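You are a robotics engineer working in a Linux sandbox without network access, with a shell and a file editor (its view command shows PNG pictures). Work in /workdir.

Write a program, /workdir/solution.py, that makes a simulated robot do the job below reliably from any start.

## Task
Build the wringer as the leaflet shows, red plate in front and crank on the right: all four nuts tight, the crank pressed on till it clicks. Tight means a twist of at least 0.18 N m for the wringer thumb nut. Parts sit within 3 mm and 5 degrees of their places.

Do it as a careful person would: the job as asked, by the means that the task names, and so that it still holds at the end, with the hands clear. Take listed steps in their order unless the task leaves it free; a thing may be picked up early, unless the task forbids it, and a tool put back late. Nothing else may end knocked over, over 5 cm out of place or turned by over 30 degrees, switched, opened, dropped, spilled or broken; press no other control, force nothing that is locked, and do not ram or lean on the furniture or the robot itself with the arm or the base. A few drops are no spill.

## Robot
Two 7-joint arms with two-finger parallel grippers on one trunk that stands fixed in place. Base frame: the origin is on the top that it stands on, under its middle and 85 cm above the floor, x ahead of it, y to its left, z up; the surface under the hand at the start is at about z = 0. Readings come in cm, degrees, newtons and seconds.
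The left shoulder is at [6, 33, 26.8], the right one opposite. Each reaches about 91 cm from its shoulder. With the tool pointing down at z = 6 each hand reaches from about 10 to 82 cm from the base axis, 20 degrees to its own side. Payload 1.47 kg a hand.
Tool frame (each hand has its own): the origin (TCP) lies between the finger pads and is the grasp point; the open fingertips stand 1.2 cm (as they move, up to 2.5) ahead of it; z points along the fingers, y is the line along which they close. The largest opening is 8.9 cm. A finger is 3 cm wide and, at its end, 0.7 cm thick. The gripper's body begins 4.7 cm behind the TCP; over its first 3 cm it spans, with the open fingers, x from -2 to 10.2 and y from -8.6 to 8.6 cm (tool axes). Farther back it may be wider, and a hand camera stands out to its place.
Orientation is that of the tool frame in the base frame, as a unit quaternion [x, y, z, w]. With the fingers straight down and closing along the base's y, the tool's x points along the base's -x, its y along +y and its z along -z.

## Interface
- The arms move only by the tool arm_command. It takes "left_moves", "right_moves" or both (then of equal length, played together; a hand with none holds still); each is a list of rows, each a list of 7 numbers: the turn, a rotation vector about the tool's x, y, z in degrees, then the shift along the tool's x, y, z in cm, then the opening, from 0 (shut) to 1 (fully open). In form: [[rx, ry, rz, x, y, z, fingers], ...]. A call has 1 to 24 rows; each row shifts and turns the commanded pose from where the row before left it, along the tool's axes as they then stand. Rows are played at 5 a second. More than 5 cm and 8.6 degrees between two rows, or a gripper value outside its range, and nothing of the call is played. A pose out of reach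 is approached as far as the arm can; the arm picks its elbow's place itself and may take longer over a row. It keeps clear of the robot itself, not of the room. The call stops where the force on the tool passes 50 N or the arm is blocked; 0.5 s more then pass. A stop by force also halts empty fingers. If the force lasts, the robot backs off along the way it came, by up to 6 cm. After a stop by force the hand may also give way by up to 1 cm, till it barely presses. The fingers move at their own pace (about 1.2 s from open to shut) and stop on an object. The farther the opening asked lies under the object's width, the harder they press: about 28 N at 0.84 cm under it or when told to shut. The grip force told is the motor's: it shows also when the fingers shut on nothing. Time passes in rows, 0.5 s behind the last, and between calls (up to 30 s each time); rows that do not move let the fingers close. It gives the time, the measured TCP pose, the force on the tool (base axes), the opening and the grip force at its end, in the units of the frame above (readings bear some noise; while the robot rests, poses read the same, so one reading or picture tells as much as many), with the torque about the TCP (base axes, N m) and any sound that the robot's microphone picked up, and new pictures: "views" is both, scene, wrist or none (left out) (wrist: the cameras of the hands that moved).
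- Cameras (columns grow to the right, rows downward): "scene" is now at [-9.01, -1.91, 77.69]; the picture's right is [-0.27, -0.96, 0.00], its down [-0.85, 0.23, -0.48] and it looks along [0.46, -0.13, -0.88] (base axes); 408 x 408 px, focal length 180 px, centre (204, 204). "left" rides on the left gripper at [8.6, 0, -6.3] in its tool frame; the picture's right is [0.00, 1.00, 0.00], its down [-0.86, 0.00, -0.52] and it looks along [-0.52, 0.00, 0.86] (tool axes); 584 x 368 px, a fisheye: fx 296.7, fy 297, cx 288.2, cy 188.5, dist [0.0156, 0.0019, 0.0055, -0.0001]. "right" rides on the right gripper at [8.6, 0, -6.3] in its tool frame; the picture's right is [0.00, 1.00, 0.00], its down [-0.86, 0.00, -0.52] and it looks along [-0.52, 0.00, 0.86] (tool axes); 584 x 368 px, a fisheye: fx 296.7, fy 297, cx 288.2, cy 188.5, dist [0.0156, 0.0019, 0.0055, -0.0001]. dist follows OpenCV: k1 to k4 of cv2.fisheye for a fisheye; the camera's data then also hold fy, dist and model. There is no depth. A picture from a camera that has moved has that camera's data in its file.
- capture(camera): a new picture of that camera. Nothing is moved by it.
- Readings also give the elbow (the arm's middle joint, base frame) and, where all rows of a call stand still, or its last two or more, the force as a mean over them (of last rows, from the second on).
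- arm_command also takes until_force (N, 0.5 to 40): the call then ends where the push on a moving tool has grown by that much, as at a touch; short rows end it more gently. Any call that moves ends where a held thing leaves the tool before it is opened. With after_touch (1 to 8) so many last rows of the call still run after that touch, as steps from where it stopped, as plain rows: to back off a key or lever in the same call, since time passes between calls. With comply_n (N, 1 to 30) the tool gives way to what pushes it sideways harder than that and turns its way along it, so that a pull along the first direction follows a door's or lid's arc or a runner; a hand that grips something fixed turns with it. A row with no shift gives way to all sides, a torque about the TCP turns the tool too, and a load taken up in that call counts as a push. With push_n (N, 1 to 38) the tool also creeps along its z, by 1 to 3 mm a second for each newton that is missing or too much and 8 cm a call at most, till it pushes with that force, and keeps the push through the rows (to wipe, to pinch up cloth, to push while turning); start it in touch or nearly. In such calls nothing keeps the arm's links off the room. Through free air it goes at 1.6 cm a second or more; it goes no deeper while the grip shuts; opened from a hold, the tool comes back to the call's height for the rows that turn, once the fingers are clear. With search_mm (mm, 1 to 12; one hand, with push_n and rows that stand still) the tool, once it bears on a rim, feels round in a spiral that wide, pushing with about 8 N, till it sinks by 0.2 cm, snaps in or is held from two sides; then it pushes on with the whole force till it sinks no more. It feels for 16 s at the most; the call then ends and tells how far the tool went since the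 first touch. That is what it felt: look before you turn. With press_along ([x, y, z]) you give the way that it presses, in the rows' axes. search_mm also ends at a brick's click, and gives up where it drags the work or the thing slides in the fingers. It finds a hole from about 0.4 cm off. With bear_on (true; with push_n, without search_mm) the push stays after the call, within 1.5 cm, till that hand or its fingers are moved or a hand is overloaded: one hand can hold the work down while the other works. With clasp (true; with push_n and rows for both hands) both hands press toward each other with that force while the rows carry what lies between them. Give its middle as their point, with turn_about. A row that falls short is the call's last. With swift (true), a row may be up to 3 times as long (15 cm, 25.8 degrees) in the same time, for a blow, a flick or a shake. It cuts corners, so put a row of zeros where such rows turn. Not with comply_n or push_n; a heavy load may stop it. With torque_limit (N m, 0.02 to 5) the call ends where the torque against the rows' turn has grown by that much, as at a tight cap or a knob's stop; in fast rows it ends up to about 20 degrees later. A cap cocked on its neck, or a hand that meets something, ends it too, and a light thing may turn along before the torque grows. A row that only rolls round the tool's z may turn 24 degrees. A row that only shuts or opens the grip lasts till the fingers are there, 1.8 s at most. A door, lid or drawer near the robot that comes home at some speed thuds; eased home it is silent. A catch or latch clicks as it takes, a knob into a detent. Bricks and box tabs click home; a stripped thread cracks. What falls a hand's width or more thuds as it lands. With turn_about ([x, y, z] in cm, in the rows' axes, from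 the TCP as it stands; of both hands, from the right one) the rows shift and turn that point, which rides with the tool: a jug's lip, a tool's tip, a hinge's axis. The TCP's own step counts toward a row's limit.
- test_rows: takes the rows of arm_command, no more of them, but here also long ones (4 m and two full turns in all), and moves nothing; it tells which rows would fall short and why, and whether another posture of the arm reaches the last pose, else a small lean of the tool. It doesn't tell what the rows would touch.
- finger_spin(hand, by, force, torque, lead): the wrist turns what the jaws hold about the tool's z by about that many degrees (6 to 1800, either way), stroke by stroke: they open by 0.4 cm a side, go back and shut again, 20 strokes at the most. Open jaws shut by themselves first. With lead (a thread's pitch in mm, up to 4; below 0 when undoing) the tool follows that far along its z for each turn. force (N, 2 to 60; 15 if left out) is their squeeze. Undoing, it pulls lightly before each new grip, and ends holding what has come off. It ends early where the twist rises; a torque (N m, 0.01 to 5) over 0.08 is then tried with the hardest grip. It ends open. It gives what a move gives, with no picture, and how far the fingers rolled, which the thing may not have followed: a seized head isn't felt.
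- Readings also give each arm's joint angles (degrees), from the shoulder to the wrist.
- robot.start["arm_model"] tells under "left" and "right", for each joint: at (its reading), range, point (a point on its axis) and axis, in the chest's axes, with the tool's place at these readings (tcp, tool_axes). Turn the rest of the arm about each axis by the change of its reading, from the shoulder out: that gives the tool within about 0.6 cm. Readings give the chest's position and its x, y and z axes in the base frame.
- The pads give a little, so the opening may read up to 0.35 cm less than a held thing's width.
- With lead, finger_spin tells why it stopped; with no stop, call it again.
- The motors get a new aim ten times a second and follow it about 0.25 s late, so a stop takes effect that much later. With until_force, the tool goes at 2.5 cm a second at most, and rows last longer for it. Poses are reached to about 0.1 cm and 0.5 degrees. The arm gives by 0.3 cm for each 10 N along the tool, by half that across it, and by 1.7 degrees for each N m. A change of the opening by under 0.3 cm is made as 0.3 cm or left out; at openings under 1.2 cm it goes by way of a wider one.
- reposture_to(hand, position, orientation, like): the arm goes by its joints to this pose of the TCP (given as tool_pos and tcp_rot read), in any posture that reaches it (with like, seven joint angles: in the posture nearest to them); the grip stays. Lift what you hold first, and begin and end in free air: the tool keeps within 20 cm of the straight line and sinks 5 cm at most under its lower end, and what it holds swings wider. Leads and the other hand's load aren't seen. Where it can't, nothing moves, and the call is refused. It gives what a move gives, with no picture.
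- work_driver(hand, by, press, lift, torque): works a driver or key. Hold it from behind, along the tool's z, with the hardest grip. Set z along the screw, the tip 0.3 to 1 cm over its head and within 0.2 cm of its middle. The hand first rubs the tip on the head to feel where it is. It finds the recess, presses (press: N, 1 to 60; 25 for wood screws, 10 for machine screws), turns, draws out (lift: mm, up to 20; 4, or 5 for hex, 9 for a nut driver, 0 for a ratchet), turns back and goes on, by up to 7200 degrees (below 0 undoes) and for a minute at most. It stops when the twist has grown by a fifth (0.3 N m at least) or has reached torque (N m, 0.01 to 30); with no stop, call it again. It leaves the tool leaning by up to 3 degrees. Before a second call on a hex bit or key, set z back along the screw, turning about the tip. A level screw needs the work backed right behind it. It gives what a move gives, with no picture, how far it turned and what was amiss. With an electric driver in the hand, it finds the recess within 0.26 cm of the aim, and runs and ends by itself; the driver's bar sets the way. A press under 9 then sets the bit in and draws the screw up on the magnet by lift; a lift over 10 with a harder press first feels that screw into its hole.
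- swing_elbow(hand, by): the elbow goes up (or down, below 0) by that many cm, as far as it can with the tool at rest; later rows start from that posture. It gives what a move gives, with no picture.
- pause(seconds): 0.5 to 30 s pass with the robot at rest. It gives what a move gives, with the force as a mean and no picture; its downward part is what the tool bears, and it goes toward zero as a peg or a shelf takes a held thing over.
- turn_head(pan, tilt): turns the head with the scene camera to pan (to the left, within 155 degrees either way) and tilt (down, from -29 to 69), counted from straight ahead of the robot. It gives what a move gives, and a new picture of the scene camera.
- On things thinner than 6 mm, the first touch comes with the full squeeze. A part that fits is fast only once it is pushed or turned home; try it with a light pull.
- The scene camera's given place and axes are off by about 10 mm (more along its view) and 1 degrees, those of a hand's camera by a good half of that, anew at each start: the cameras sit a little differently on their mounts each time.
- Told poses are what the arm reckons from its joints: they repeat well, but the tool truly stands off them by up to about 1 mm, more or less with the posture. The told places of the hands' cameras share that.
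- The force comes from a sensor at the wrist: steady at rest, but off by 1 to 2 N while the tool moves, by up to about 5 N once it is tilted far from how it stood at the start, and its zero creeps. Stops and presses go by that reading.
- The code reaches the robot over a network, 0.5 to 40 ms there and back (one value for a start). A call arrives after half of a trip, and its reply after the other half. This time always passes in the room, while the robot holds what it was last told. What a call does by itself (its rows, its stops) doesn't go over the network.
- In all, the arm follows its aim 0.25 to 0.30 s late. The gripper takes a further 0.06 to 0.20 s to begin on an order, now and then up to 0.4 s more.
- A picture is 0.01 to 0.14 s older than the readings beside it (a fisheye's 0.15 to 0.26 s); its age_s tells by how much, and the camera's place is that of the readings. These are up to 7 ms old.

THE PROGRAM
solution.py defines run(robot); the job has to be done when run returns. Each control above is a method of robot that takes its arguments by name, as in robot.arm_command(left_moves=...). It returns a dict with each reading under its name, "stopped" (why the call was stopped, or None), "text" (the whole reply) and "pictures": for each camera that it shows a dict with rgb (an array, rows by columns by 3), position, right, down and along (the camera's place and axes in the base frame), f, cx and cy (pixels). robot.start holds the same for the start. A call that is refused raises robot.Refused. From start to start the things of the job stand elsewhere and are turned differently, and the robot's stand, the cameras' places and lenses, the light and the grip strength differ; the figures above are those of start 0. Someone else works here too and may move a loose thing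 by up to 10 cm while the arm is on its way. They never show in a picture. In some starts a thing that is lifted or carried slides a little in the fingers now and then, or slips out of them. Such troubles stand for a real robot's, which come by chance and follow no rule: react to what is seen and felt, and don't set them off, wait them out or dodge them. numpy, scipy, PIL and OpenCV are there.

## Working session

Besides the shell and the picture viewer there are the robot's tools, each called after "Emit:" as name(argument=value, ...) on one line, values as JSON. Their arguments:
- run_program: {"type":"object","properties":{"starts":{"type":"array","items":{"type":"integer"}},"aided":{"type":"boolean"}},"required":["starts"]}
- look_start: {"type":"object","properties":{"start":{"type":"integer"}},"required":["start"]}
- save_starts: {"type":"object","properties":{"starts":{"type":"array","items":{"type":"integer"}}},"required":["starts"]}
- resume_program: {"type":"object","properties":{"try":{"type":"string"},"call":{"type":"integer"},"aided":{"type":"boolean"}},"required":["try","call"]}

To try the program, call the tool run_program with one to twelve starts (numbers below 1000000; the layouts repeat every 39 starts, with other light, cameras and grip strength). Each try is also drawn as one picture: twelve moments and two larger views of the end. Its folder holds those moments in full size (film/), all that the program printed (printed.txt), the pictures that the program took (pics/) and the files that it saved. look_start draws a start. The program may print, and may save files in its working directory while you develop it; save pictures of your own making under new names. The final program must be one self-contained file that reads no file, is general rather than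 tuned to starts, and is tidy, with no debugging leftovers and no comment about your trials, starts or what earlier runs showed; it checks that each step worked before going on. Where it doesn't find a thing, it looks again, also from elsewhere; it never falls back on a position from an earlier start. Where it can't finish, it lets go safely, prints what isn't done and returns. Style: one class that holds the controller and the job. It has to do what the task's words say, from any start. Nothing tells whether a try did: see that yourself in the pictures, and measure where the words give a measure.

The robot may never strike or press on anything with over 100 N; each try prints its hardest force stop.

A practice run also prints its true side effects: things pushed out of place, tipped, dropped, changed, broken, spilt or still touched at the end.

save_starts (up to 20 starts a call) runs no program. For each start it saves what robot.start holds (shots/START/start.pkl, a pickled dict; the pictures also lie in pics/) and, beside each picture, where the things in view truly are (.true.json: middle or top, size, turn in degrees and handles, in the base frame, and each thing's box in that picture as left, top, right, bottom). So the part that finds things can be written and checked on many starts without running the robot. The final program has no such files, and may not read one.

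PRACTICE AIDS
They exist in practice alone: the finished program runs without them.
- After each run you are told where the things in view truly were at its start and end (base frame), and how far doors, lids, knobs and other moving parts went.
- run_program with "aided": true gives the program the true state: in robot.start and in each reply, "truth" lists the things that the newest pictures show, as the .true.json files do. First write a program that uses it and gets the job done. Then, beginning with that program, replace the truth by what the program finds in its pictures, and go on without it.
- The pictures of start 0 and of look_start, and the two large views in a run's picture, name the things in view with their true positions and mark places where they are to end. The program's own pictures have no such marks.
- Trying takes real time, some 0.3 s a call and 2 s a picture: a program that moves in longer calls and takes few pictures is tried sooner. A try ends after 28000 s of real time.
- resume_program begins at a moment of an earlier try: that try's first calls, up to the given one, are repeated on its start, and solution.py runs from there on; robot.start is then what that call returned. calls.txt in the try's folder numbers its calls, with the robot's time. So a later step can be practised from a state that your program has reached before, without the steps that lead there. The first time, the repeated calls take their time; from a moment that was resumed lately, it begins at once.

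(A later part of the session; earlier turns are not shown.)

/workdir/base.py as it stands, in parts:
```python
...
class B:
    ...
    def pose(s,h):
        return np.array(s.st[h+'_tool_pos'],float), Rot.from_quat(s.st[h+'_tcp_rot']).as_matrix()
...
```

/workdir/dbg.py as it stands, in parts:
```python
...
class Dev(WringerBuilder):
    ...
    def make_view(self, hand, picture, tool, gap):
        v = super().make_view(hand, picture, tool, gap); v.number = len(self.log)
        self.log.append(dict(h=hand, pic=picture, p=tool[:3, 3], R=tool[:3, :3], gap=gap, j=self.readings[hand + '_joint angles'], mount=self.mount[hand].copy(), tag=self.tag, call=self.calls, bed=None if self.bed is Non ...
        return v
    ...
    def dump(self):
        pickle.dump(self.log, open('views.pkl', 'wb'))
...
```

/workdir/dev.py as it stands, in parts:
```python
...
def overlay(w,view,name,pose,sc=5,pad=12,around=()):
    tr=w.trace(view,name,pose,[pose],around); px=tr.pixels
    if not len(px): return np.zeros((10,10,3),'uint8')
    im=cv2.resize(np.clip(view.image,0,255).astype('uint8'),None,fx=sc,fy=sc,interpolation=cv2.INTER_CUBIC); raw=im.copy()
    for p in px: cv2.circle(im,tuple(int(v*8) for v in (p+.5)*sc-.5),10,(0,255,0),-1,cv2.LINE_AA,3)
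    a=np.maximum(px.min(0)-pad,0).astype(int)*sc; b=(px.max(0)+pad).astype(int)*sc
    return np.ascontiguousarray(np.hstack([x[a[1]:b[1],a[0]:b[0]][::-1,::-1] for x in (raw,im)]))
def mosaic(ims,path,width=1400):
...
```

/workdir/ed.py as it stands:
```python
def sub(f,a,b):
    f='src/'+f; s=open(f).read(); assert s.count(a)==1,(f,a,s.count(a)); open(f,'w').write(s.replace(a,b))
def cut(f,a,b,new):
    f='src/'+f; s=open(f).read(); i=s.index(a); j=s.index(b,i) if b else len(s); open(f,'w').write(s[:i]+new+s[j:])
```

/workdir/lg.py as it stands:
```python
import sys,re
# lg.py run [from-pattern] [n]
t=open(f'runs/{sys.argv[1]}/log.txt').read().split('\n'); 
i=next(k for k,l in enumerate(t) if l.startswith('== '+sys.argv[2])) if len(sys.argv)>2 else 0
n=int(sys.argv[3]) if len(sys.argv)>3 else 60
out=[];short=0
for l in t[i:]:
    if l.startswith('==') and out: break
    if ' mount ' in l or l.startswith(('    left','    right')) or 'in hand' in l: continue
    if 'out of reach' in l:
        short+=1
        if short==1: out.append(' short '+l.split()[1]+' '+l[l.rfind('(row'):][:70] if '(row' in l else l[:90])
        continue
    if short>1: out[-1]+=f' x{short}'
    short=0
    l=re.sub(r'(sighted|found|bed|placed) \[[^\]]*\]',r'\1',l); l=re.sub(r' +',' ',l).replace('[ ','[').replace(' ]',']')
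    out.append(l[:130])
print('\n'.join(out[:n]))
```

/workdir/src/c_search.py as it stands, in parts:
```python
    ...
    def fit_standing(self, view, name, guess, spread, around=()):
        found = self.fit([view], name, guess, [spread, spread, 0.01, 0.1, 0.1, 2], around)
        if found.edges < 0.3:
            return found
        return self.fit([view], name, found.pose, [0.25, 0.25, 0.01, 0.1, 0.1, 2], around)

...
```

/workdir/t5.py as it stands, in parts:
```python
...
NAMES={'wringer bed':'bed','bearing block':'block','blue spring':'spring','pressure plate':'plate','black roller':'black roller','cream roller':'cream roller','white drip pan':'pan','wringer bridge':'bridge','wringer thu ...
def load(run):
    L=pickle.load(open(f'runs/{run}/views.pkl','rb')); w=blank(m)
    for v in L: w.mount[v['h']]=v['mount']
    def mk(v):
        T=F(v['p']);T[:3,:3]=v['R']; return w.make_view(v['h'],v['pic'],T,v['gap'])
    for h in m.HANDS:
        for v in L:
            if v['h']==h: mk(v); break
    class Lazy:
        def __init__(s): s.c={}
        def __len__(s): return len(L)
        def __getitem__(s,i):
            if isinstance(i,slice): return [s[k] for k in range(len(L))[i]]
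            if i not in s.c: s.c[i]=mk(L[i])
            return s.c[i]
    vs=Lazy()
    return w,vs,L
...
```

```bash
cd /workdir; cat pv.py; cat t19.py; python - <<'E'
import json,glob
for f in sorted(glob.glob('shots/28/pics/*.true.json')):
    d=json.load(open(f))
    for t in (d if isinstance(d,list) else d.get('things',d.get('truth',[]))):
        if 'cream' in t.get('name',''): print(f,t)
E
cat > t29.py <<'E'
from t5 import *
w,vs,L=load(sys.argv[1]); st=pickle.load(open(f'runs/{sys.argv[1]}/state_0.pkl','rb'))
t=[t for t in st['loose'] if t.name=='cream roller'][0]
ims=[]
for i in map(int,sys.argv[2:]):
    a=w.fit_standing(vs[i],t.name,t.pose,0.3); b=w.fit_standing(vs[i],t.name,t.pose@F(z=180),0.3)
    print(i,f'{a.edges:.2f} {a.evidence:.0f} s{a.seen:.2f} | {b.edges:.2f} {b.evidence:.0f} s{b.seen:.2f}')
    if i in (60,12): ims.append(overlay(w,vs[i],t.name,a.pose,sc=2,pad=40))
mosaic(ims,'v/a.png')
E
python t29.py 023_start67 11 12 13 14 15 16 17 18 19 60
```

```text
# pv.py run:view ...   mosaic of raw views (upright)
from t5 import *
ims=[];cache={}
for a in sys.argv[1:]:
    r,i=a.split(':')
    if r not in cache: cache[r]=pickle.load(open(f'runs/{r}/views.pkl','rb'))
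    im=np.asarray(cache[r][int(i)]['pic']['rgb'],'uint8'); ims.append(np.ascontiguousarray(cv2.resize(im,None,fx=1.2,fy=1.2)[::-1,::-1]))
mosaic(ims,'v/a.png',1410)
# t19.py run view...  overlay of logged fits on the last three views
from t5 import *
w,vs,L=load(sys.argv[1]); ims=[]
for i in map(int,sys.argv[2:]):
    for what,name,pose,_ in L[i].get('fits',[]):
        if what in('sighted','found'):
            for k in ((i-2,i-1,i) if what=='sighted' else (i,)): ims.append(overlay(w,vs[k],name,pose,4,14))
mosaic(ims,'v/a.png',1400)
shots/28/pics/000_left.true.json {'name': 'cream roller', 'centre': [37.3, -39.5, 2.5], 'size': [3.8, 3.8, 28.3], 'yaw': -90.0, 'tilt': 90, 'foot_top_z': [0.6, 4.4], 'box': [-58, -91, 84, 144]}
shots/28/pics/000_right.true.json {'name': 'cream roller', 'centre': [37.3, -39.5, 2.5], 'size': [3.8, 3.8, 28.3], 'yaw': -90.0, 'tilt': 90, 'foot_top_z': [0.6, 4.4], 'box': [434, 85, 492, 241]}
shots/28/pics/000_scene.true.json {'name': 'cream roller', 'centre': [37.3, -39.5, 2.5], 'size': [3.8, 3.8, 28.3], 'yaw': -90.0, 'tilt': 90, 'foot_top_z': [0.6, 4.4], 'box': [247, 167, 267, 208]}
11 0.81 90 s0.74 | 0.82 104 s0.88
12 0.70 85 s0.87 | 0.88 110 s0.97
13 0.70 83 s1.00 | 0.87 107 s1.00
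14 0.68 68 s0.93 | 0.90 83 s0.81
15 0.97 90 s0.52 | 0.97 90 s0.52
16 0.69 93 s1.00 | 0.91 134 s1.00
17 0.92 117 s0.73 | 0.90 114 s0.74
18 0.67 71 s0.63 | 0.95 86 s0.48
19 1.00 18 s0.10 | 0.94 30 s0.17
60 0.68 119 s0.95 | 0.85 129 s0.81
```

View /workdir/v/a.png

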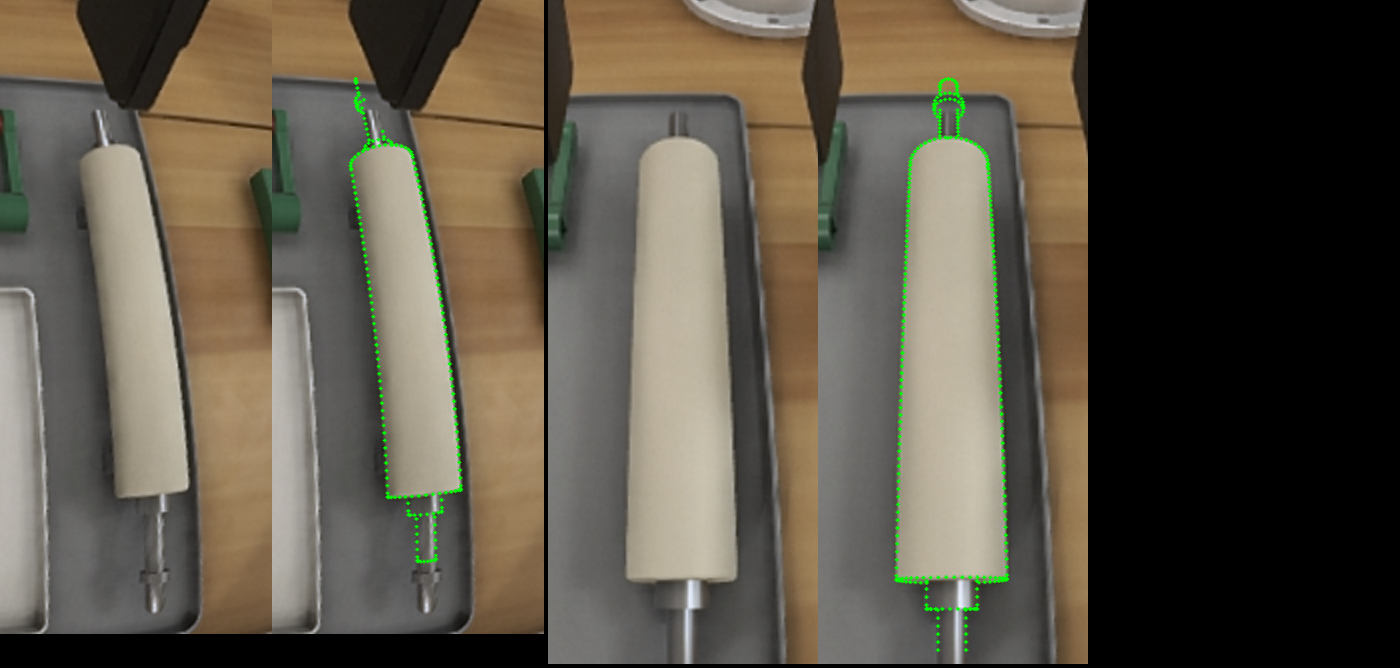

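```bash
cd /workdir; python lg.py 023_start68 "18 crank" 75 | cut -c1-150
```

```text
== 18 crank [0. -13.9 9.33] call 1143 t 3308.9 real 5735
 [1143|v189] grip right True 2.17 0 [29.72 -42.64 3.39] 90.59 179.99 1.0 
 [1147|v190] found e0.20 h0.00 t0.23 s1.00 [0.27 -0.19 -0.]
 [1166|v196] sighted e0.89 h0.00 t0.95 s1.00 243.26 [29.1 -44.22 1.55] 0.0
 [1166|v196] grip right True 2.17 0 [28.37 -45.72 3.42] 63.76 180.0 1.0 
 [1171|v197] found e0.76 h0.00 t0.80 s1.00 [-0. -0.02 0.]
 [1177|v197] gripped right 2.2 [-0.01 0.07 0.06] [-2.1 -0.2 0.2]
 [text] 1180 heard: thud
dropped crank 9 12 [31.53 -27.82 22.01] call 1181
Trying again: test drop.
 [1252|v220] sighted e0.27 h0.00 t0.00 s0.46 -45.06 [32.61 -2.97 3.28] 99.01
Trying again: the crank was not found.
 [1404|v266] sighted e0.46 h0.00 t0.17 s0.20 1.77 [32.95 -3.43 3.2] 8.81
Trying again: the crank was not found.
Trying again: the crank was not found.
 [1710|v358] sighted e0.48 h0.00 t0.18 s0.20 2.47 [32.99 -3.45 3.18] 9.01
Trying again: the crank was not found.
 [1865|v404] sighted e0.49 h0.00 t0.67 s0.21 2.26 [33.21 -3.47 3.19] 8.19
Trying again: the crank was not found.
 [2009|v447] sighted e0.51 h0.00 t0.44 s0.21 0.11 [32.76 -3.31 3.09] 8.49
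Trying again: the crank was not found.
 [2164|v493] sighted e0.33 h0.00 t0.00 s0.42 -34.31 [32.38 -3.21 2.91] 96.42
Trying again: the crank was not found.
 [2319|v539] sighted e0.58 h0.00 t0.30 s0.23 8.61 [33.68 -3.19 3.15] 46.01
Trying again: the crank was not found.
 [2474|v585] sighted e0.45 h0.00 t0.17 s0.22 0.89 [32.88 -3.4 3.38] 8.67
Trying again: the crank was not found.
 [2629|v631] sighted e0.33 h0.00 t0.00 s0.42 -30.49 [32.46 -3.01 2.86] 94.97
Trying again: the crank was not found.
 [2752|v668] sighted e0.60 h0.00 t0.79 s0.46 27.72 [29.18 -18.26 3.96] 163.67
 [2752|v668] grip right False 7.66 70 [30.05 -15.5 4.53] 178.17 172.0 -1.0 
Trying again: the right hand met something on its way.
 [2775|v675] sighted e0.51 h0.00 t0.17 s0.20 2.59 [32.91 -3.42 3.23] 6.7
Trying again: the crank was not found.
 short 2955 (row 15: the arm would meet the robot's body; short by 0.1 cm and 3.0 
 [2968|v733] sighted e0.22 h0.00 t0.00 s0.98 -90.27 [27.48 -21.26 3.29] 72.32
Trying again: the crank was not found.
 [3090|v770] sighted e0.47 h0.00 t0.18 s0.22 1.2 [33. -3.5 3.35] 7.2
 short 3108 (row 16: the arm would meet the robot's body; short by 0.2 cm and 8.0 
Trying again: the crank was not found.
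 [3243|v816] sighted e0.51 h0.00 t0.17 s0.20 1.3 [32.96 -3.43 3.22] 8.3
 [3243|v816] sighted e0.33 h0.00 t0.21 s0.84 3.03 [27.19 -19.17 3.58] 166.85
 short 3261 (row 16: the arm would meet the robot's body; short by 0.2 cm and 7.0 
Trying again: the crank was not found.
 short 3415 (row 16: the arm would meet the robot's body; short by 0.2 cm and 8.0 
 [3428|v871] sighted e0.22 h0.00 t0.00 s0.96 -82.51 [27.67 -21.04 3.45] 86.32
Trying again: the crank was not found.
 [3550|v908] sighted e0.50 h0.00 t0.17 s0.20 4.47 [32.93 -3.49 3.29] 6.68
 short 3568 (row 16: the arm would meet the robot's body; short by 0.2 cm and 8.0 
Trying again: the crank was not found.
 [3703|v954] sighted e0.51 h0.00 t0.18 s0.20 2.97 [32.95 -3.45 3.24] 7.96
 short 3721 (row 16: the arm would meet the robot's body; short by 0.2 cm and 8.0 
 [3734|v963] sighted e0.22 h0.00 t0.00 s0.96 -87.59 [27.65 -21.37 2.8] 86.66
Trying again: the crank was not found.
 [3856|v1000] sighted e0.33 h0.00 t0.00 s0.42 -33.81 [32.41 -2.96 2.8] 95.95
 short 3874 (row 16: the arm would meet the robot's body; short by 0.2 cm and 8.0 
Trying again: the crank was not found.
Not finished: the crank could not be put in place. Still to be fitted: crank.
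```

```bash
cd /workdir; python lg.py 023_start69 "6 cream" 60 | cut -c1-150
```

```text
== 6 cream roller [0. 0. 9.37] call 342 t 737.9 real 1283
 [342|v58] grip right True 3.78 0 [36.22 -34.05 3.63] 179.11 179.99 0.1 
 [345|v59] found e0.91 h0.00 t1.00 s0.80 [-0.08 0.01 -0.]
 [353|v59] gripped right 3.81 [-0.03 -0.03 -0.08] [-0.6 0. 0.6]
dropped cream roller 10 16 [37.17 -20. 22.89] call 357
Trying again: test drop.
 [378|v67] sighted e0.39 h0.00 t0.67 s0.68 -34.89 [36.15 -25.68 4.46] 5.22
 [378|v67] sighted e0.28 h0.00 t0.61 s0.87 -84.82 [36.05 -26.27 3.31] 0.86
 [388|v70] sighted e0.19 h0.00 t0.62 s0.91 -140.17 [38.23 -28.15 2.04] 9.04
 [458|v91] sighted e0.22 h0.00 t0.62 s0.67 -97.54 [39.37 -26.08 3.99] 2.93
Trying again: the cream roller was not found.
 [570|v125] sighted e0.35 h0.00 t0.72 s0.72 -47.99 [36.11 -25.95 4.48] 6.25
 [580|v128] sighted e0.25 h0.00 t0.55 s0.70 -101.48 [40.16 -26.41 4.47] 0.32
 [600|v134] sighted e0.35 h0.00 t0.69 s0.78 -19.64 [36.07 -24.75 5.14] 7.22
 [620|v140] sighted e0.29 h0.00 t0.74 s0.96 -82.87 [37.11 -27.85 2.91] 5.07
Trying again: the cream roller was not found.
 [784|v189] sighted e0.35 h0.00 t0.72 s0.71 -43.24 [36.11 -25.84 4.71] 7.35
 [794|v192] sighted e0.25 h0.00 t0.81 s0.89 -98.68 [38.56 -27.1 5.34] 1.15
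 [854|v210] sighted e0.22 h0.00 t0.66 s0.65 -83.43 [38.88 -26.13 3.84] 1.09
Trying again: the cream roller was not found.
 [996|v253] sighted e0.37 h0.00 t0.75 s0.68 -39.95 [36.17 -25.68 4.48] 5.69
 [1006|v256] sighted e0.26 h0.00 t0.73 s0.84 -110.4 [37.73 -27.44 3.14] 14.17
 [1066|v274] sighted e0.29 h0.00 t0.56 s0.65 -74.44 [38.55 -25.79 2.59] 2.8
Trying again: the cream roller was not found.
 [1191|v311] sighted e0.38 h0.00 t0.74 s0.68 -41.14 [36.2 -25.73 4.4] 5.71
 [1201|v314] sighted e0.23 h0.00 t0.63 s0.89 -89.61 [38.29 -28.05 1.98] 9.18
 [1261|v332] sighted e0.41 h0.00 t0.50 s0.63 -41.64 [38.01 -25.39 1.8] 4.27
Trying again: the cream roller was not found.
 [1396|v372] sighted e0.40 h0.00 t0.74 s0.67 -27.68 [36.17 -25.71 4.45] 5.73
 [1406|v375] sighted e0.23 h0.00 t0.63 s0.90 -107.42 [38.29 -28.12 2.04] 9.41
 [1426|v381] sighted e0.32 h0.00 t0.70 s0.78 -19.23 [36.07 -24.74 5.26] 7.19
 [1446|v387] sighted e0.27 h0.00 t0.71 s0.94 -85.77 [36.68 -27.79 2.66] 9.2
 [1446|v387] sighted e0.35 h0.00 t0.45 s0.65 -74.06 [39.98 -24.92 1.92] 8.77
 [1486|v399] sighted e0.32 h0.00 t0.62 s0.66 -82.59 [38.87 -25.77 4.01] 0.72
Trying again: the cream roller was not found.
 [1619|v439] sighted e0.40 h0.00 t0.74 s0.67 -37.79 [36.15 -25.69 4.48] 5.44
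 [1629|v442] sighted e0.21 h0.00 t0.51 s0.73 -109.76 [40.3 -26.34 4.12] 1.46
 [1689|v460] sighted e0.30 h0.00 t0.54 s0.62 -64.03 [38.79 -25.93 2.01] 2.96
Trying again: the cream roller was not found.
 [1824|v500] sighted e0.40 h0.00 t0.74 s0.68 -38.69 [36.16 -25.7 4.46] 5.49
 [1834|v503] sighted e0.23 h0.00 t0.81 s0.88 -115.13 [38.64 -27.1 5.48] 2.47
 [1864|v512] sighted e0.31 h0.00 t0.72 s0.94 -68.73 [36.64 -27.58 3.03] 9.57
 [1864|v512] sighted e0.31 h0.00 t0.49 s0.65 -73.88 [39.73 -24.73 2.13] 0.92
Trying again: the cream roller was not found.
 [2026|v561] sighted e0.35 h0.00 t0.74 s0.68 -34.72 [36.18 -25.69 4.42] 5.4
 [2036|v564] sighted e0.21 h0.00 t0.81 s0.87 -115.41 [38.62 -27.05 5.63] 2.93
 [2066|v573] sighted e0.34 h0.00 t0.72 s0.94 -61.08 [36.75 -27.51 3.26] 10.97
 [2066|v573] sighted e0.31 h0.00 t0.43 s0.64 -80.98 [40.06 -24.89 1.72] 8.5
 [2106|v585] sighted e0.26 h0.00 t0.61 s0.66 -88.81 [38.84 -25.73 3.96] 1.7
Trying again: the cream roller was not found.
 [2248|v628] sighted e0.39 h0.00 t0.74 s0.68 -38.48 [36.19 -25.69 4.39] 5.17
 [2258|v631] sighted e0.24 h0.00 t0.82 s0.95 -115.88 [38.67 -27.23 5.17] 6.43
 [2288|v640] sighted e0.30 h0.00 t0.72 s0.91 -81.61 [37.38 -27.92 3.07] 14.18
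 [2328|v652] sighted e0.30 h0.00 t0.61 s0.65 -83.78 [38.81 -25.71 4.05] 1.09
 [2370|v664] sighted e0.23 h0.00 t0.44 s0.90 -102.3 [32.56 10.76 0.97] 0.19
Trying again: the cream roller was not found.
 [2461|v692] sighted e0.38 h0.00 t0.75 s0.70 -37.55 [36.18 -25.79 4.27] 5.01
 [2461|v692] sighted e0.22 h0.00 t0.63 s0.77 -112.88 [39.84 -25.02 4.06] 5.01
 [2471|v695] sighted e0.24 h0.00 t0.69 s0.88 -103.91 [37.92 -27.74 2.4] 11.42
 [2531|v713] sighted e0.30 h0.00 t0.61 s0.66 -87.16 [38.81 -25.74 3.98] 0.88
```

```bash
cd /workdir; cat > pv.py <<'E'
# pv.py run:view ...   mosaic of raw views (upright), read from the run's own pics or views.pkl
from t5 import *
ims=[];cache={}
for a in sys.argv[1:]:
    r,i=a.split(':')
    if r not in cache: cache.clear(); cache[r]=entries(r)
    im=picture(r,cache[r][int(i)])['rgb']; ims.append(np.ascontiguousarray(cv2.resize(np.asarray(im,'uint8'),None,fx=1.2,fy=1.2)[::-1,::-1]))
mosaic(ims,'v/a.png',1410)
E
python - <<'E'
from ed import *
s=open('t5.py').read()
s=s.replace("def load(run):\n    L=pickle.load(open(f'runs/{run}/views.pkl','rb'))","""def entries(run): return pickle.load(open(f'runs/{run}/views.pkl','rb'))
def picture(run,v):
    if 'rgb' in v['pic']: return v['pic']
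    with open(f'runs/{run}/pics.bin','rb') as f:
        f.seek(v['at'][0]); return dict(v['pic'],rgb=cv2.imdecode(np.frombuffer(f.read(v['at'][1]),'uint8'),1))
def load(run):
    L=entries(run)""").replace("w.make_view(v['h'],v['pic'],T","w.make_view(v['h'],picture(run,v),T")
open('t5.py','w').write(s)
s=open('dbg.py').read()
s=s.replace("        self.log.append(dict(h=hand, pic=picture,","""        data = cv2.imencode('.png', np.asarray(picture['rgb'], 'uint8'))[1].tobytes()
        with open('pics.bin', 'ab') as f: at = (f.tell(), len(data)); f.write(data)
        self.log.append(dict(h=hand, at=at, pic={k: x for k, x in picture.items() if k != 'rgb'},""")
open('dbg.py','w').write(s)
# shrink the big logs of run 023: keep the first 260 views only
import pickle
for r,n in (('023_start68',260),('023_start69',130)):
    L=pickle.load(open(f'runs/{r}/views.pkl','rb'))[:n]; pickle.dump(L,open(f'runs/{r}/views.pkl','wb')); del L
E
python pv.py 023_start68:200 023_start68:201 023_start68:202 023_start69:62 023_start69:63 023_start69:64
```

```text
(no output)
```

View /workdir/v/a.png

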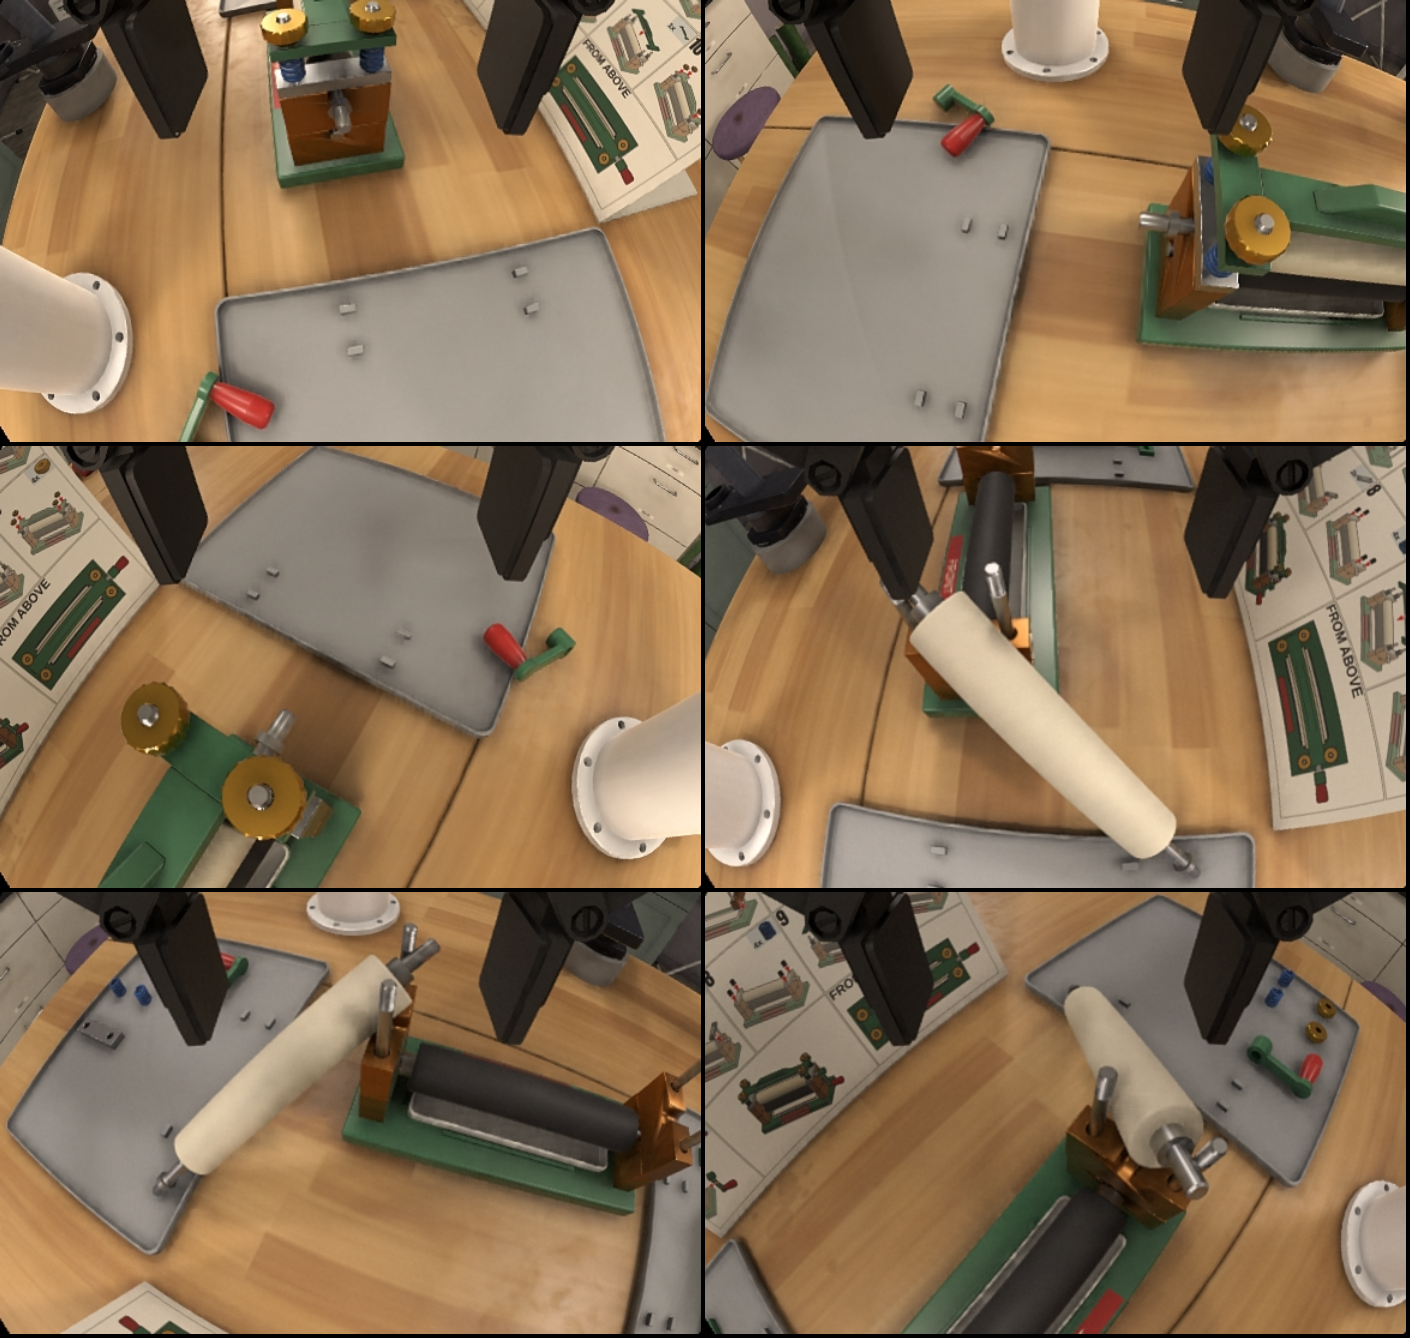

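```bash
cd /workdir; python lg.py 023_start67 "13 bridge" 34 | cut -c1-140; grep -n "dropped\|^==" runs/023_start74/log.txt | head -12
```

```text
== 13 bridge [0. 0. 13.1] call 828 t 1939.8 real 2793
 [828|v147] grip left True 2.8 0 [39.59 15.73 3.11] 180.21 179.79 1.0 
 [831|v148] found e0.90 h0.97 t0.96 s0.98 [-0. -0.05 0.02]
 [836|v148] gripped left 2.81 [0. 0.01 -0.02] [-0.5 0.9 -0.3]
dropped bridge 13 18 [38.47 -3.39 21.31] call 840
Trying again: test drop.
 [874|v159] sighted e0.19 h0.20 t0.57 s0.90 -278.04 [38.27 10.37 3.08] 1.14
 [894|v165] sighted e0.20 h0.14 t0.56 s0.96 -333.91 [38.07 10.07 3.16] 2.76
 [894|v165] sighted e0.18 h0.08 t0.50 s0.82 -254.37 [37.39 5.63 2.93] 3.27
 [904|v168] sighted e0.21 h0.16 t0.52 s0.94 -242.51 [38.04 9.75 2.8] 9.31
 [904|v168] sighted e0.16 h0.03 t0.51 s0.85 -276.37 [35.73 7.79 2.68] 12.3
 [935|v177] sighted e0.29 h0.19 t0.61 s0.88 -137.31 [35.77 -2.2 2.02] 3.45
 [987|v192] sighted e0.48 h0.75 t0.84 s0.72 -0.23 [34.67 2.61 4.6] 14.66
Trying again: the bridge was not found.
 [1081|v220] sighted e0.27 h0.26 t0.80 s0.64 -159.37 [38.28 10.09 0.82] 11.28
 [1091|v223] sighted e0.42 h0.51 t0.65 s0.59 -18.76 [34.2 2.44 0.27] 5.82
 [1091|v223] sighted e0.25 h0.08 t0.56 s0.70 -154.21 [35.59 5.29 2.95] 2.69
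 [1101|v226] sighted e0.22 h0.17 t0.57 s0.96 -204.49 [37.95 9.63 3.3] 10.87
 [1111|v229] sighted e0.31 h0.33 t0.67 s0.62 -100.56 [33.56 0.79 3.1] 1.71
 [1133|v235] sighted e0.29 h0.17 t0.65 s0.88 -127.43 [35.75 -2.67 2.2] 6.02
Trying again: the bridge was not found.
 [1279|v278] sighted e0.18 h0.07 t0.51 s0.81 -276.41 [37.82 9.5 0.68] 7.04
 [1289|v281] sighted e0.23 h0.14 t0.56 s0.96 -205.76 [37.92 9.64 3.48] 10.07
Trying again: the bridge was not found.
 [1477|v336] sighted e0.20 h0.14 t0.54 s0.94 -251.61 [38.08 9.78 2.73] 8.2
 [1477|v336] sighted e0.16 h0.04 t0.51 s0.85 -265.4 [35.67 7.73 2.69] 13.69
 [1529|v351] sighted e0.32 h0.18 t0.58 s0.61 -76.38 [32.43 1.96 4.35] 0.0
Trying again: the bridge was not found.
 [1654|v388] sighted e0.42 h0.51 t0.66 s0.59 -14.47 [34.22 2.41 0.26] 5.92
 [1664|v391] sighted e0.22 h0.15 t0.60 s0.88 -243.44 [37.57 9.05 3.43] 3.4
 [1674|v394] sighted e0.17 h0.12 t0.55 s0.97 -319.11 [38.2 10.24 2.99] 2.68
 [1674|v394] sighted e0.18 h0.09 t0.48 s0.83 -274.17 [37.52 6.55 3.03] 4.28
 [1757|v418] sighted e0.20 h0.14 t0.52 s0.95 -246.63 [38.13 9.97 2.86] 8.28
 [1757|v418] sighted e0.16 h0.03 t0.51 s0.85 -276.2 [35.62 7.68 2.71] 12.51
19:== 0 pan [0.   0.   2.08] call 70 t 188.0 real 632
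25:dropped pan 18 18 [ 37.89 -19.    21.36] call 87
44:== 1 block [ 0.   11.5   2.05] call 147 t 402.0 real 891
57:== 2 block [  0.   -11.5    2.05] call 180 t 480.6 real 1004
63:dropped block 14 17 [ 30.73 -28.31  19.91] call 198
222:== 3 black roller [0.   0.   5.45] call 657 t 1728.9 real 2541
228:dropped black roller 13 18 [37.33 -5.23 22.98] call 673
242:== 4 block [ 0.   11.5   5.98] call 722 t 1893.0 real 2720
254:== 5 block [  0.   -11.5    5.98] call 753 t 1946.8 real 2782
259:dropped block 13 17 [ 32.77 -30.77  19.84] call 769
280:== 6 cream roller [0.   0.   9.37] call 848 t 2178.1 real 3057
286:dropped cream roller 17 17 [ 37.76 -18.91  22.89] call 859
```

```bash
cd /workdir; python lg.py 023_start74 "2 block" 90 | grep -v "found e\|pressing" | cut -c1-130; python - <<'E'
import pickle
for r,n in (('023_start67',260),):
    L=pickle.load(open(f'runs/{r}/views.pkl','rb'))[:n]; pickle.dump(L,open(f'runs/{r}/views.pkl','wb')); del L
E
python pv.py 023_start67:151 023_start67:152 023_start67:153 023_start74:40
```

```text
== 2 block [0. -11.5 2.05] call 180 t 480.6 real 1004
 [180|v40] grip right True 7.6 0 [43.48 -57.63 4.59] 180.08 179.94 1.0 
 [194|v41] gripped right 7.6 [0.07 -0.05 0.] [-0.7 0.3 0.2]
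 [text] 197 heard: thud
dropped block 14 17 [30.73 -28.31 19.91] call 198
Trying again: test drop.
 [209|v46] sighted e0.26 h0.37 t0.00 s0.63 -46.49 [29.61 -25.32 3.49] 2.68
 [219|v49] sighted e0.73 h0.45 t1.00 s1.00 155.12 [22.75 -32.34 0.98] 91.0
 [219|v49] grip right False 0 0 [22.61 -32.25 4.85] 148.97 152.0 0.3 [-8.57 5.16 0.]
 [226|v49] dragged [-2.81 1.74 -0.03] [-0.8 2.3 6.]
 [236|v52] sighted e0.74 h0.49 t1.00 s1.00 174.84 [21.29 -31.39 0.91] 90.87
 [236|v52] grip right False 7.56 -8 [21.64 -32.17 2.] 114.7 172.0 0.6 
 short 242 (row 9: the arm would meet the robot's body; short by 0.3 cm and 0.0 d
Trying again: the fingers did not get down to the block.
 [260|v56] sighted e0.76 h0.50 t1.00 s1.00 189.29 [21.28 -31.41 0.96] 91.73
 [260|v56] grip right False 7.55 -8 [21.63 -32.19 2.] 114.41 172.0 0.6 
Trying again: the fingers did not get down to the block.
 [280|v60] sighted e0.78 h0.49 t1.00 s1.00 182.14 [21.31 -31.4 1.01] 91.16
 [280|v60] grip right False 0 0 [21.23 -31.26 4.89] 118.97 152.0 1.0 [-6. 0.11 0.]
 short 289 (row 9: the arm would meet the robot's body; short by 0.4 cm and 0.0 d
 [289|v60] dragged [-2.8 0.04 0.] [3. -1.1 5.8]
 [299|v63] sighted e0.77 h0.49 t0.99 s1.00 188.42 [21.11 -31.43 0.94] 91.11
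 [299|v63] grip left False 0 0 [21.28 -31.43 4.82] 358.97 152.0 1.0 [-5.6 2.15 0.]
 short 302 (row 24: the arm would meet the other arm; short by 2.2 cm and 5.0 deg x16
Trying again: the left hand could not reach its goal.
 [330|v67] sighted e0.76 h0.47 t1.00 s1.00 182.58 [21.15 -31.46 1.] 91.0
 [330|v67] grip right False 7.56 -8 [21.49 -32.24 2.] 113.86 172.0 0.6 
 short 336 (row 9: the arm would meet the robot's body; short by 0.5 cm and 0.0 d
Trying again: the fingers did not get down to the block.
 [354|v71] sighted e0.76 h0.49 t1.00 s1.00 178.96 [21.14 -31.44 0.97] 91.03
 [354|v71] grip left False 0 0 [21.28 -31.53 4.84] 328.97 152.0 1.0 [-5.6 2.15 0.]
 short 358 (row 3: the arm would meet the other arm; short by 2.2 cm and 6.0 degr x11
Trying again: the left hand could not reach its goal.
 [381|v75] sighted e0.78 h0.53 t0.99 s1.00 185.78 [21.14 -31.44 0.95] 91.46
 [381|v75] grip left False 0 0 [21.22 -31.58 4.84] 298.97 152.0 1.0 [-5.6 2.15 0.]
 short 391 (row 2: the arm would meet the other arm; short by 0.4 cm and 0.0 degr
 [391|v75] dragged [-0.04 0.07 0.01] [1.4 0.3 3.3]
 [403|v78] sighted e0.79 h0.59 t1.00 s1.00 185.96 [21.15 -31.44 0.98] 92.35
 [403|v78] grip right False 7.55 -8 [21.49 -32.22 2.] 113.74 172.0 0.6 
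 short 409 (row 9: the arm would meet the robot's body; short by 0.5 cm and 0.0 d x5
Trying again: the fingers did not get down to the block.
 [427|v82] sighted e0.79 h0.52 t1.00 s1.00 188.87 [21.12 -31.43 0.94] 91.03
 [427|v82] grip left False 0 0 [21.68 -32.43 4.58] 298.97 172.0 1.0 [-5.6 2.15 0.]
 short 437 (row 7: the arm would meet the robot's body; short by 0.3 cm and 0.0 d
 [437|v82] dragged [-2.18 0.87 -0.02] [2.5 -0.5 4.5]
 [449|v85] sighted e0.73 h0.49 t1.00 s1.00 159.66 [21.13 -31.43 1.04] 90.67
 [449|v85] grip left False 3.94 -8 [20.27 -31.81 2.72] 23.73 172.0 0.1 
 short 452 (row 24: the arm would meet the other arm; short by 3.5 cm and 7.0 deg x11
Trying again: the left hand could not reach its goal.
 [475|v89] sighted e0.78 h0.51 t0.99 s1.00 183.63 [21.13 -31.45 1.] 90.83
 [475|v89] grip left False 0 0 [22.11 -32.04 4.65] 328.97 172.0 1.0 [-5.6 2.15 0.]
 short 480 (row 1: the arm would meet the other arm; short by 0.3 cm and 0.0 degr x10
Trying again: the left hand could not reach its goal.
 [502|v93] sighted e0.77 h0.53 t1.00 s1.00 178.83 [21.16 -31.45 0.95] 92.26
 [502|v93] grip right False 7.56 -8 [21.5 -32.24 2.] 113.74 172.0 0.6 
 short 508 (row 9: the arm would meet the robot's body; short by 0.4 cm and 0.0 d x5
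Trying again: the fingers did not get down to the block.
 [526|v97] sighted e0.76 h0.45 t1.00 s1.00 185.62 [21.16 -31.42 1.01] 90.65
 [526|v97] grip right False 0 0 [21.01 -31.33 4.88] 148.97 152.0 0.3 [-5.6 2.15 0.]
 [535|v97] dragged [-1.6 0.67 -0.02] [-0.6 -0.3 4.6]
 [545|v100] sighted e0.74 h0.49 t1.00 s1.00 161.06 [21.47 -31.48 0.95] 90.53
 [545|v100] grip right False 0 0 [21.3 -31.48 4.82] 178.97 152.0 0.1 [-6. 0.11 0.]
 [552|v100] dragged [-2.44 0.02 -0.01] [-3.1 1. 6.2]
 [562|v103] sighted e0.77 h0.51 t0.99 s1.00 186.3 [21.1 -31.53 0.94] 91.67
 [562|v103] grip right False 7.55 -28 [21.03 -31.37 2.31] 113.23 152.0 -0.5 
 [574|v103] gripped right 7.6 [0.01 -0.01 0.03] [-1.9 -1.6 3.2]
 [578|v103] above [7.6 8.5 37.7 100.3 -23.9 94.3 -40.3] 1.0 [43.29 -10.36 2.47]
 [583|v103] set down -28 [-0.03 0.05 -0.1] [-1. -0.2 -2.3] [12.9 30.6 30. 116.5 -39.6 64.4 -20.4]
 [596|v106] sighted e0.79 h0.62 t0.99 s1.00 191.0 [43.32 -10.15 1.09] 90.3
 [596|v106] grip right False 7.56 70 [43.3 -10.99 2.08] 88.67 172.0 1.0 
 [608|v106] gripped right 7.6 [-0.01 0. -0.07] [-2.2 -0.7 2.9]
 [612|v106] above [7.3 -10.6 1.2 140.1 79.7 70.3 -126.2] 1.0 [43.35 -6.92 3.17]
 [616|v106] set down 70 [0. 0.08 0.01] [-0.8 0.5 -2.6] [6.8 29.8 2.2 135.5 94.1 67.2 -164.3]
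 [630|v109] sighted e0.95 h1.00 t0.99 s1.00 222.03 [43.35 -6.41 2.02] 0.0
 [630|v109] grip right True 7.6 0 [43.35 -6.41 4.25] 268.95 180.0 1.0 
 [638|v110] gripped right 7.6 [-0.04 -0.01 0.04] [-1.9 -0.9 1.8]
 [644|v112] bed e0.86 h0.00 t0.00 s0.55
 [651|v112] enter -0.64 [0.2 0.8 0.1]
 [652|v112] slide False [0.2 0.8 0.] [0. 0. 0.] 0.48 [-0.3 1.1 1.1]
 [653|v112] felt [-0.02 0.04 -7.16] [0.9 0.5 0.2]
 [657|v113] bed e0.94 h0.00 t0.31 s0.74
 [657|v113] placed e0.99 h1.00 t0.94 s0.89
```

View /workdir/v/a.png

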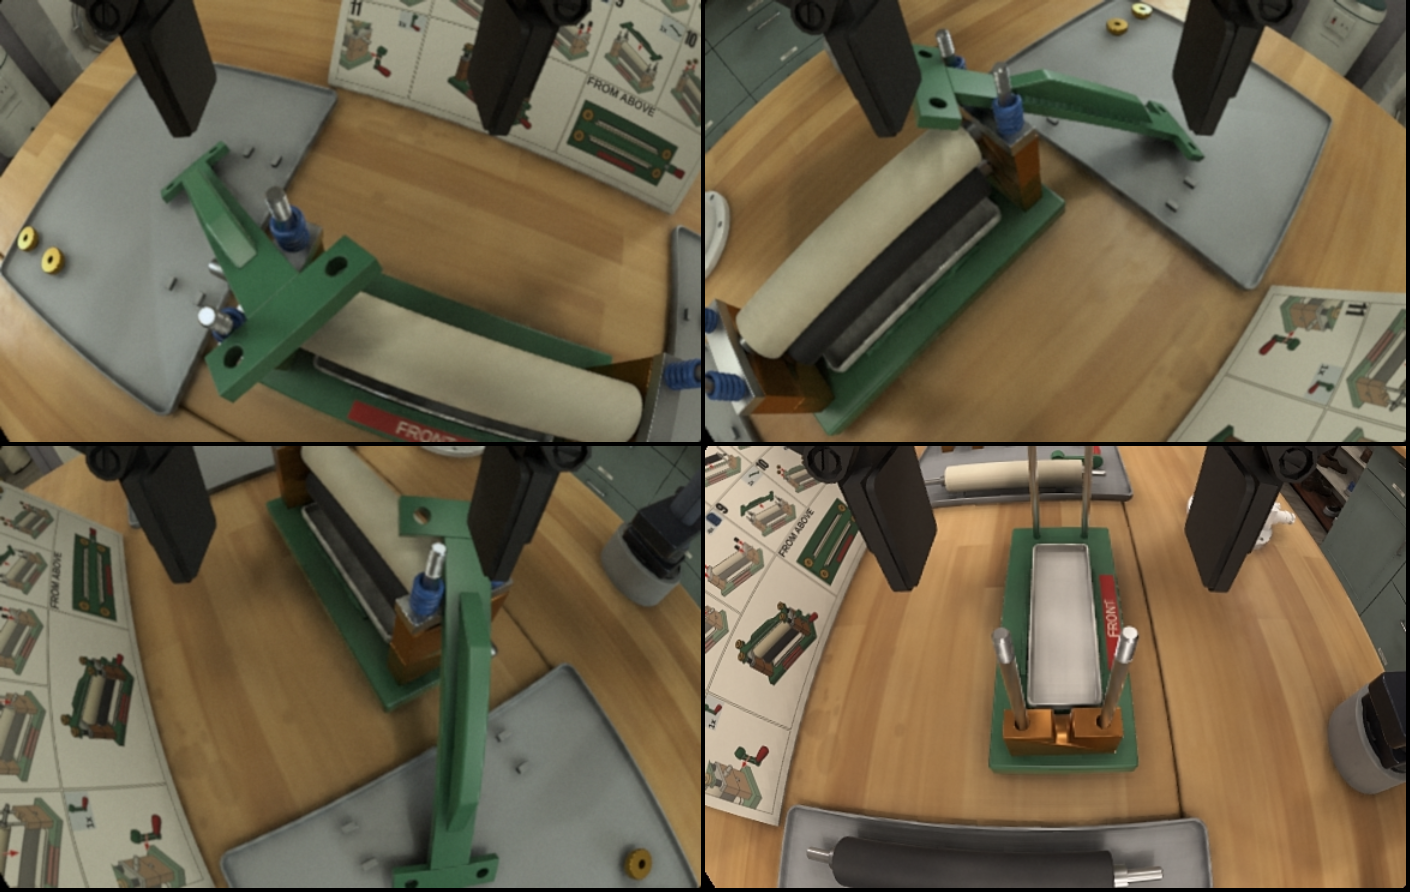

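```bash
cd /workdir; grep -l test_rows *.py runs/*/solution.py 2>/dev/null | head; grep -rh -i -A3 "would fall short\|all rows\|every row" runs/00*/printed.txt runs/00*/log.txt 2>/dev/null | head -12 | cut -c1-400; ls runs | awk -F_ '{print $1}' | uniq -c | tr '\n' ' '; cat ed.py; cat x7.py | head -60
```

```text
      1 002       1 004       1 005       1 006       1 007       8 008       1 009       1 010       1 011       1 012       1 013       1 014       1 015       1 016       3 017      10 018      10 019       6 020      12 021       6 022      12 023 def sub(f,a,b):
    f='src/'+f; s=open(f).read(); assert s.count(a)==1,(f,a,s.count(a)); open(f,'w').write(s.replace(a,b))
def cut(f,a,b,new):
    f='src/'+f; s=open(f).read(); i=s.index(a); j=s.index(b,i) if b else len(s); open(f,'w').write(s[:i]+new+s[j:])
import sys, traceback
class Job(Dev):
    def let_fall(self, side):
        hand, name, rng = self.held.hand, self.held.name, self.rng
        where = rng.choice(['end', 'end', 'back', 'front']) if name not in LONG_PARTS else rng.choice(['back', 'front'])
        part = self.tool(hand) @ self.held.pose
        if where == 'end': at, yaw = (rng.uniform(-4, 4), side * 15.5), 180 + 90 * side
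        else: at, yaw = ((7.3 + 1.7 * (name == 'pan')) * (1 if where == 'back' else -1), rng.uniform(-1, 1) * (2 if name in LONG_PARTS else 11)), 180 + 90 * side * (name in LONG_PARTS or where == 'front')
        tool = tool_at((0, 0, 0), yaw); tool = shifted(tool, -middle_of(name, tool @ self.held.pose))
        goal = max((self.bed.pose @ shifted(tool, (*at, z)) for z in (4, 7, 10, 13, 17)), key=lambda p: min(self.clearance(p, opened(self.held.width)), 0.3) - p[2, 3] / 1000)
        self.travel(hand, shifted(goal, (26 - goal[2, 3]) * Z)); self.glide(hand, goal, stride=0.5, until_force=6)
        self.let_go(); self.rise(hand)
        print('dropped', name, where, self.last_seen[:3, 3], 'call', self.calls)
    def trial(self, name, side):
        side = -1 if name in ('crank', 'pan') else side
        seats = [p for n, p in STEPS if n == name and p[1] * side >= 0]; seat = frame(seats[self.rng.integers(len(seats))])
        self.grip, self.spent_grips, self.last_seen = None, [], None; t0 = time.time()
        print(f'== {name} {side} call {self.calls} real {time.time() - self.t0:.0f}')
        home = None; result = 'gave up'; drags = 0
        for r in range(10):
            try:
                if self.held: self.set_down()
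                self.find_part(name, seat)
                if self.grip.drag is not None: drags += 1; self.drag(); continue
                self.pick_up()
                if self.grip.builds and home is None:
                    home = self.grip; self.let_fall(side); self.save(f'{name[:5]}{side}')
                elif self.grip.builds:
                    result = 'ok'; break
            except self.troubles as e:
                print('Trying again:', e); self.trouble(); self.spent_grips += [self.grip] if self.grip else []
                if 'not found' in str(e): result = 'not found'; break
        print('RESULT', name, side, result, r, f'{time.time() - t0:.0f}s'); self.results.append(f'{name[:3]}{r}d{drags}' + ('' if result == 'ok' else '!'))
        try:
            if self.held and self.held.hand == home.hand and result == 'ok':
                goal = home.tool
                self.travel(home.hand, shifted(goal, 5 * Z)); self.settle(home.hand, shifted(goal, Z), 0.1); self.sink(home.hand, goal[2, 3] - 0.5, 0.12, 3); self.let_go(); self.rise(home.hand)
            elif self.held: self.set_down()
            if result == 'ok': self.loose.append(SimpleNamespace(name=name, pose=self.last_seen))
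        except self.troubles as e:
            print('harness trouble', e); self.held = None
def run(robot):
    out = sys.stdout; sys.stdout = open('log.txt', 'w', buffering=1)
    w = Job(robot); w.t0 = time.time(); w.results = []
    w.rng = rng = np.random.default_rng(int(abs(robot.start['pictures']['scene']['position'][0]) * 1000) + SEED)
    try:
        w.survey(); print(len(w.loose), 'parts', len(w.trays), 'trays', w.bed.pose[:3, 3], time.time() - w.t0); w.save(0)
        for name in rng.permutation(['nut', 'plate', 'spring', 'crank', 'block', 'pan'])[:3]:
            w.trial(str(name), int(rng.choice([-1, 1, 1]))); w.dump()
        w.stand_down()
    except Exception:
        print(traceback.format_exc())
    finally:
        w.dump(); sys.stdout.close(); sys.stdout = out
        print('real', round(time.time() - w.t0), w.results, [l.strip()[:60] for l in open('log.txt') if l.startswith(('harness', 'Trace'))][:6])
SEED = 0
```

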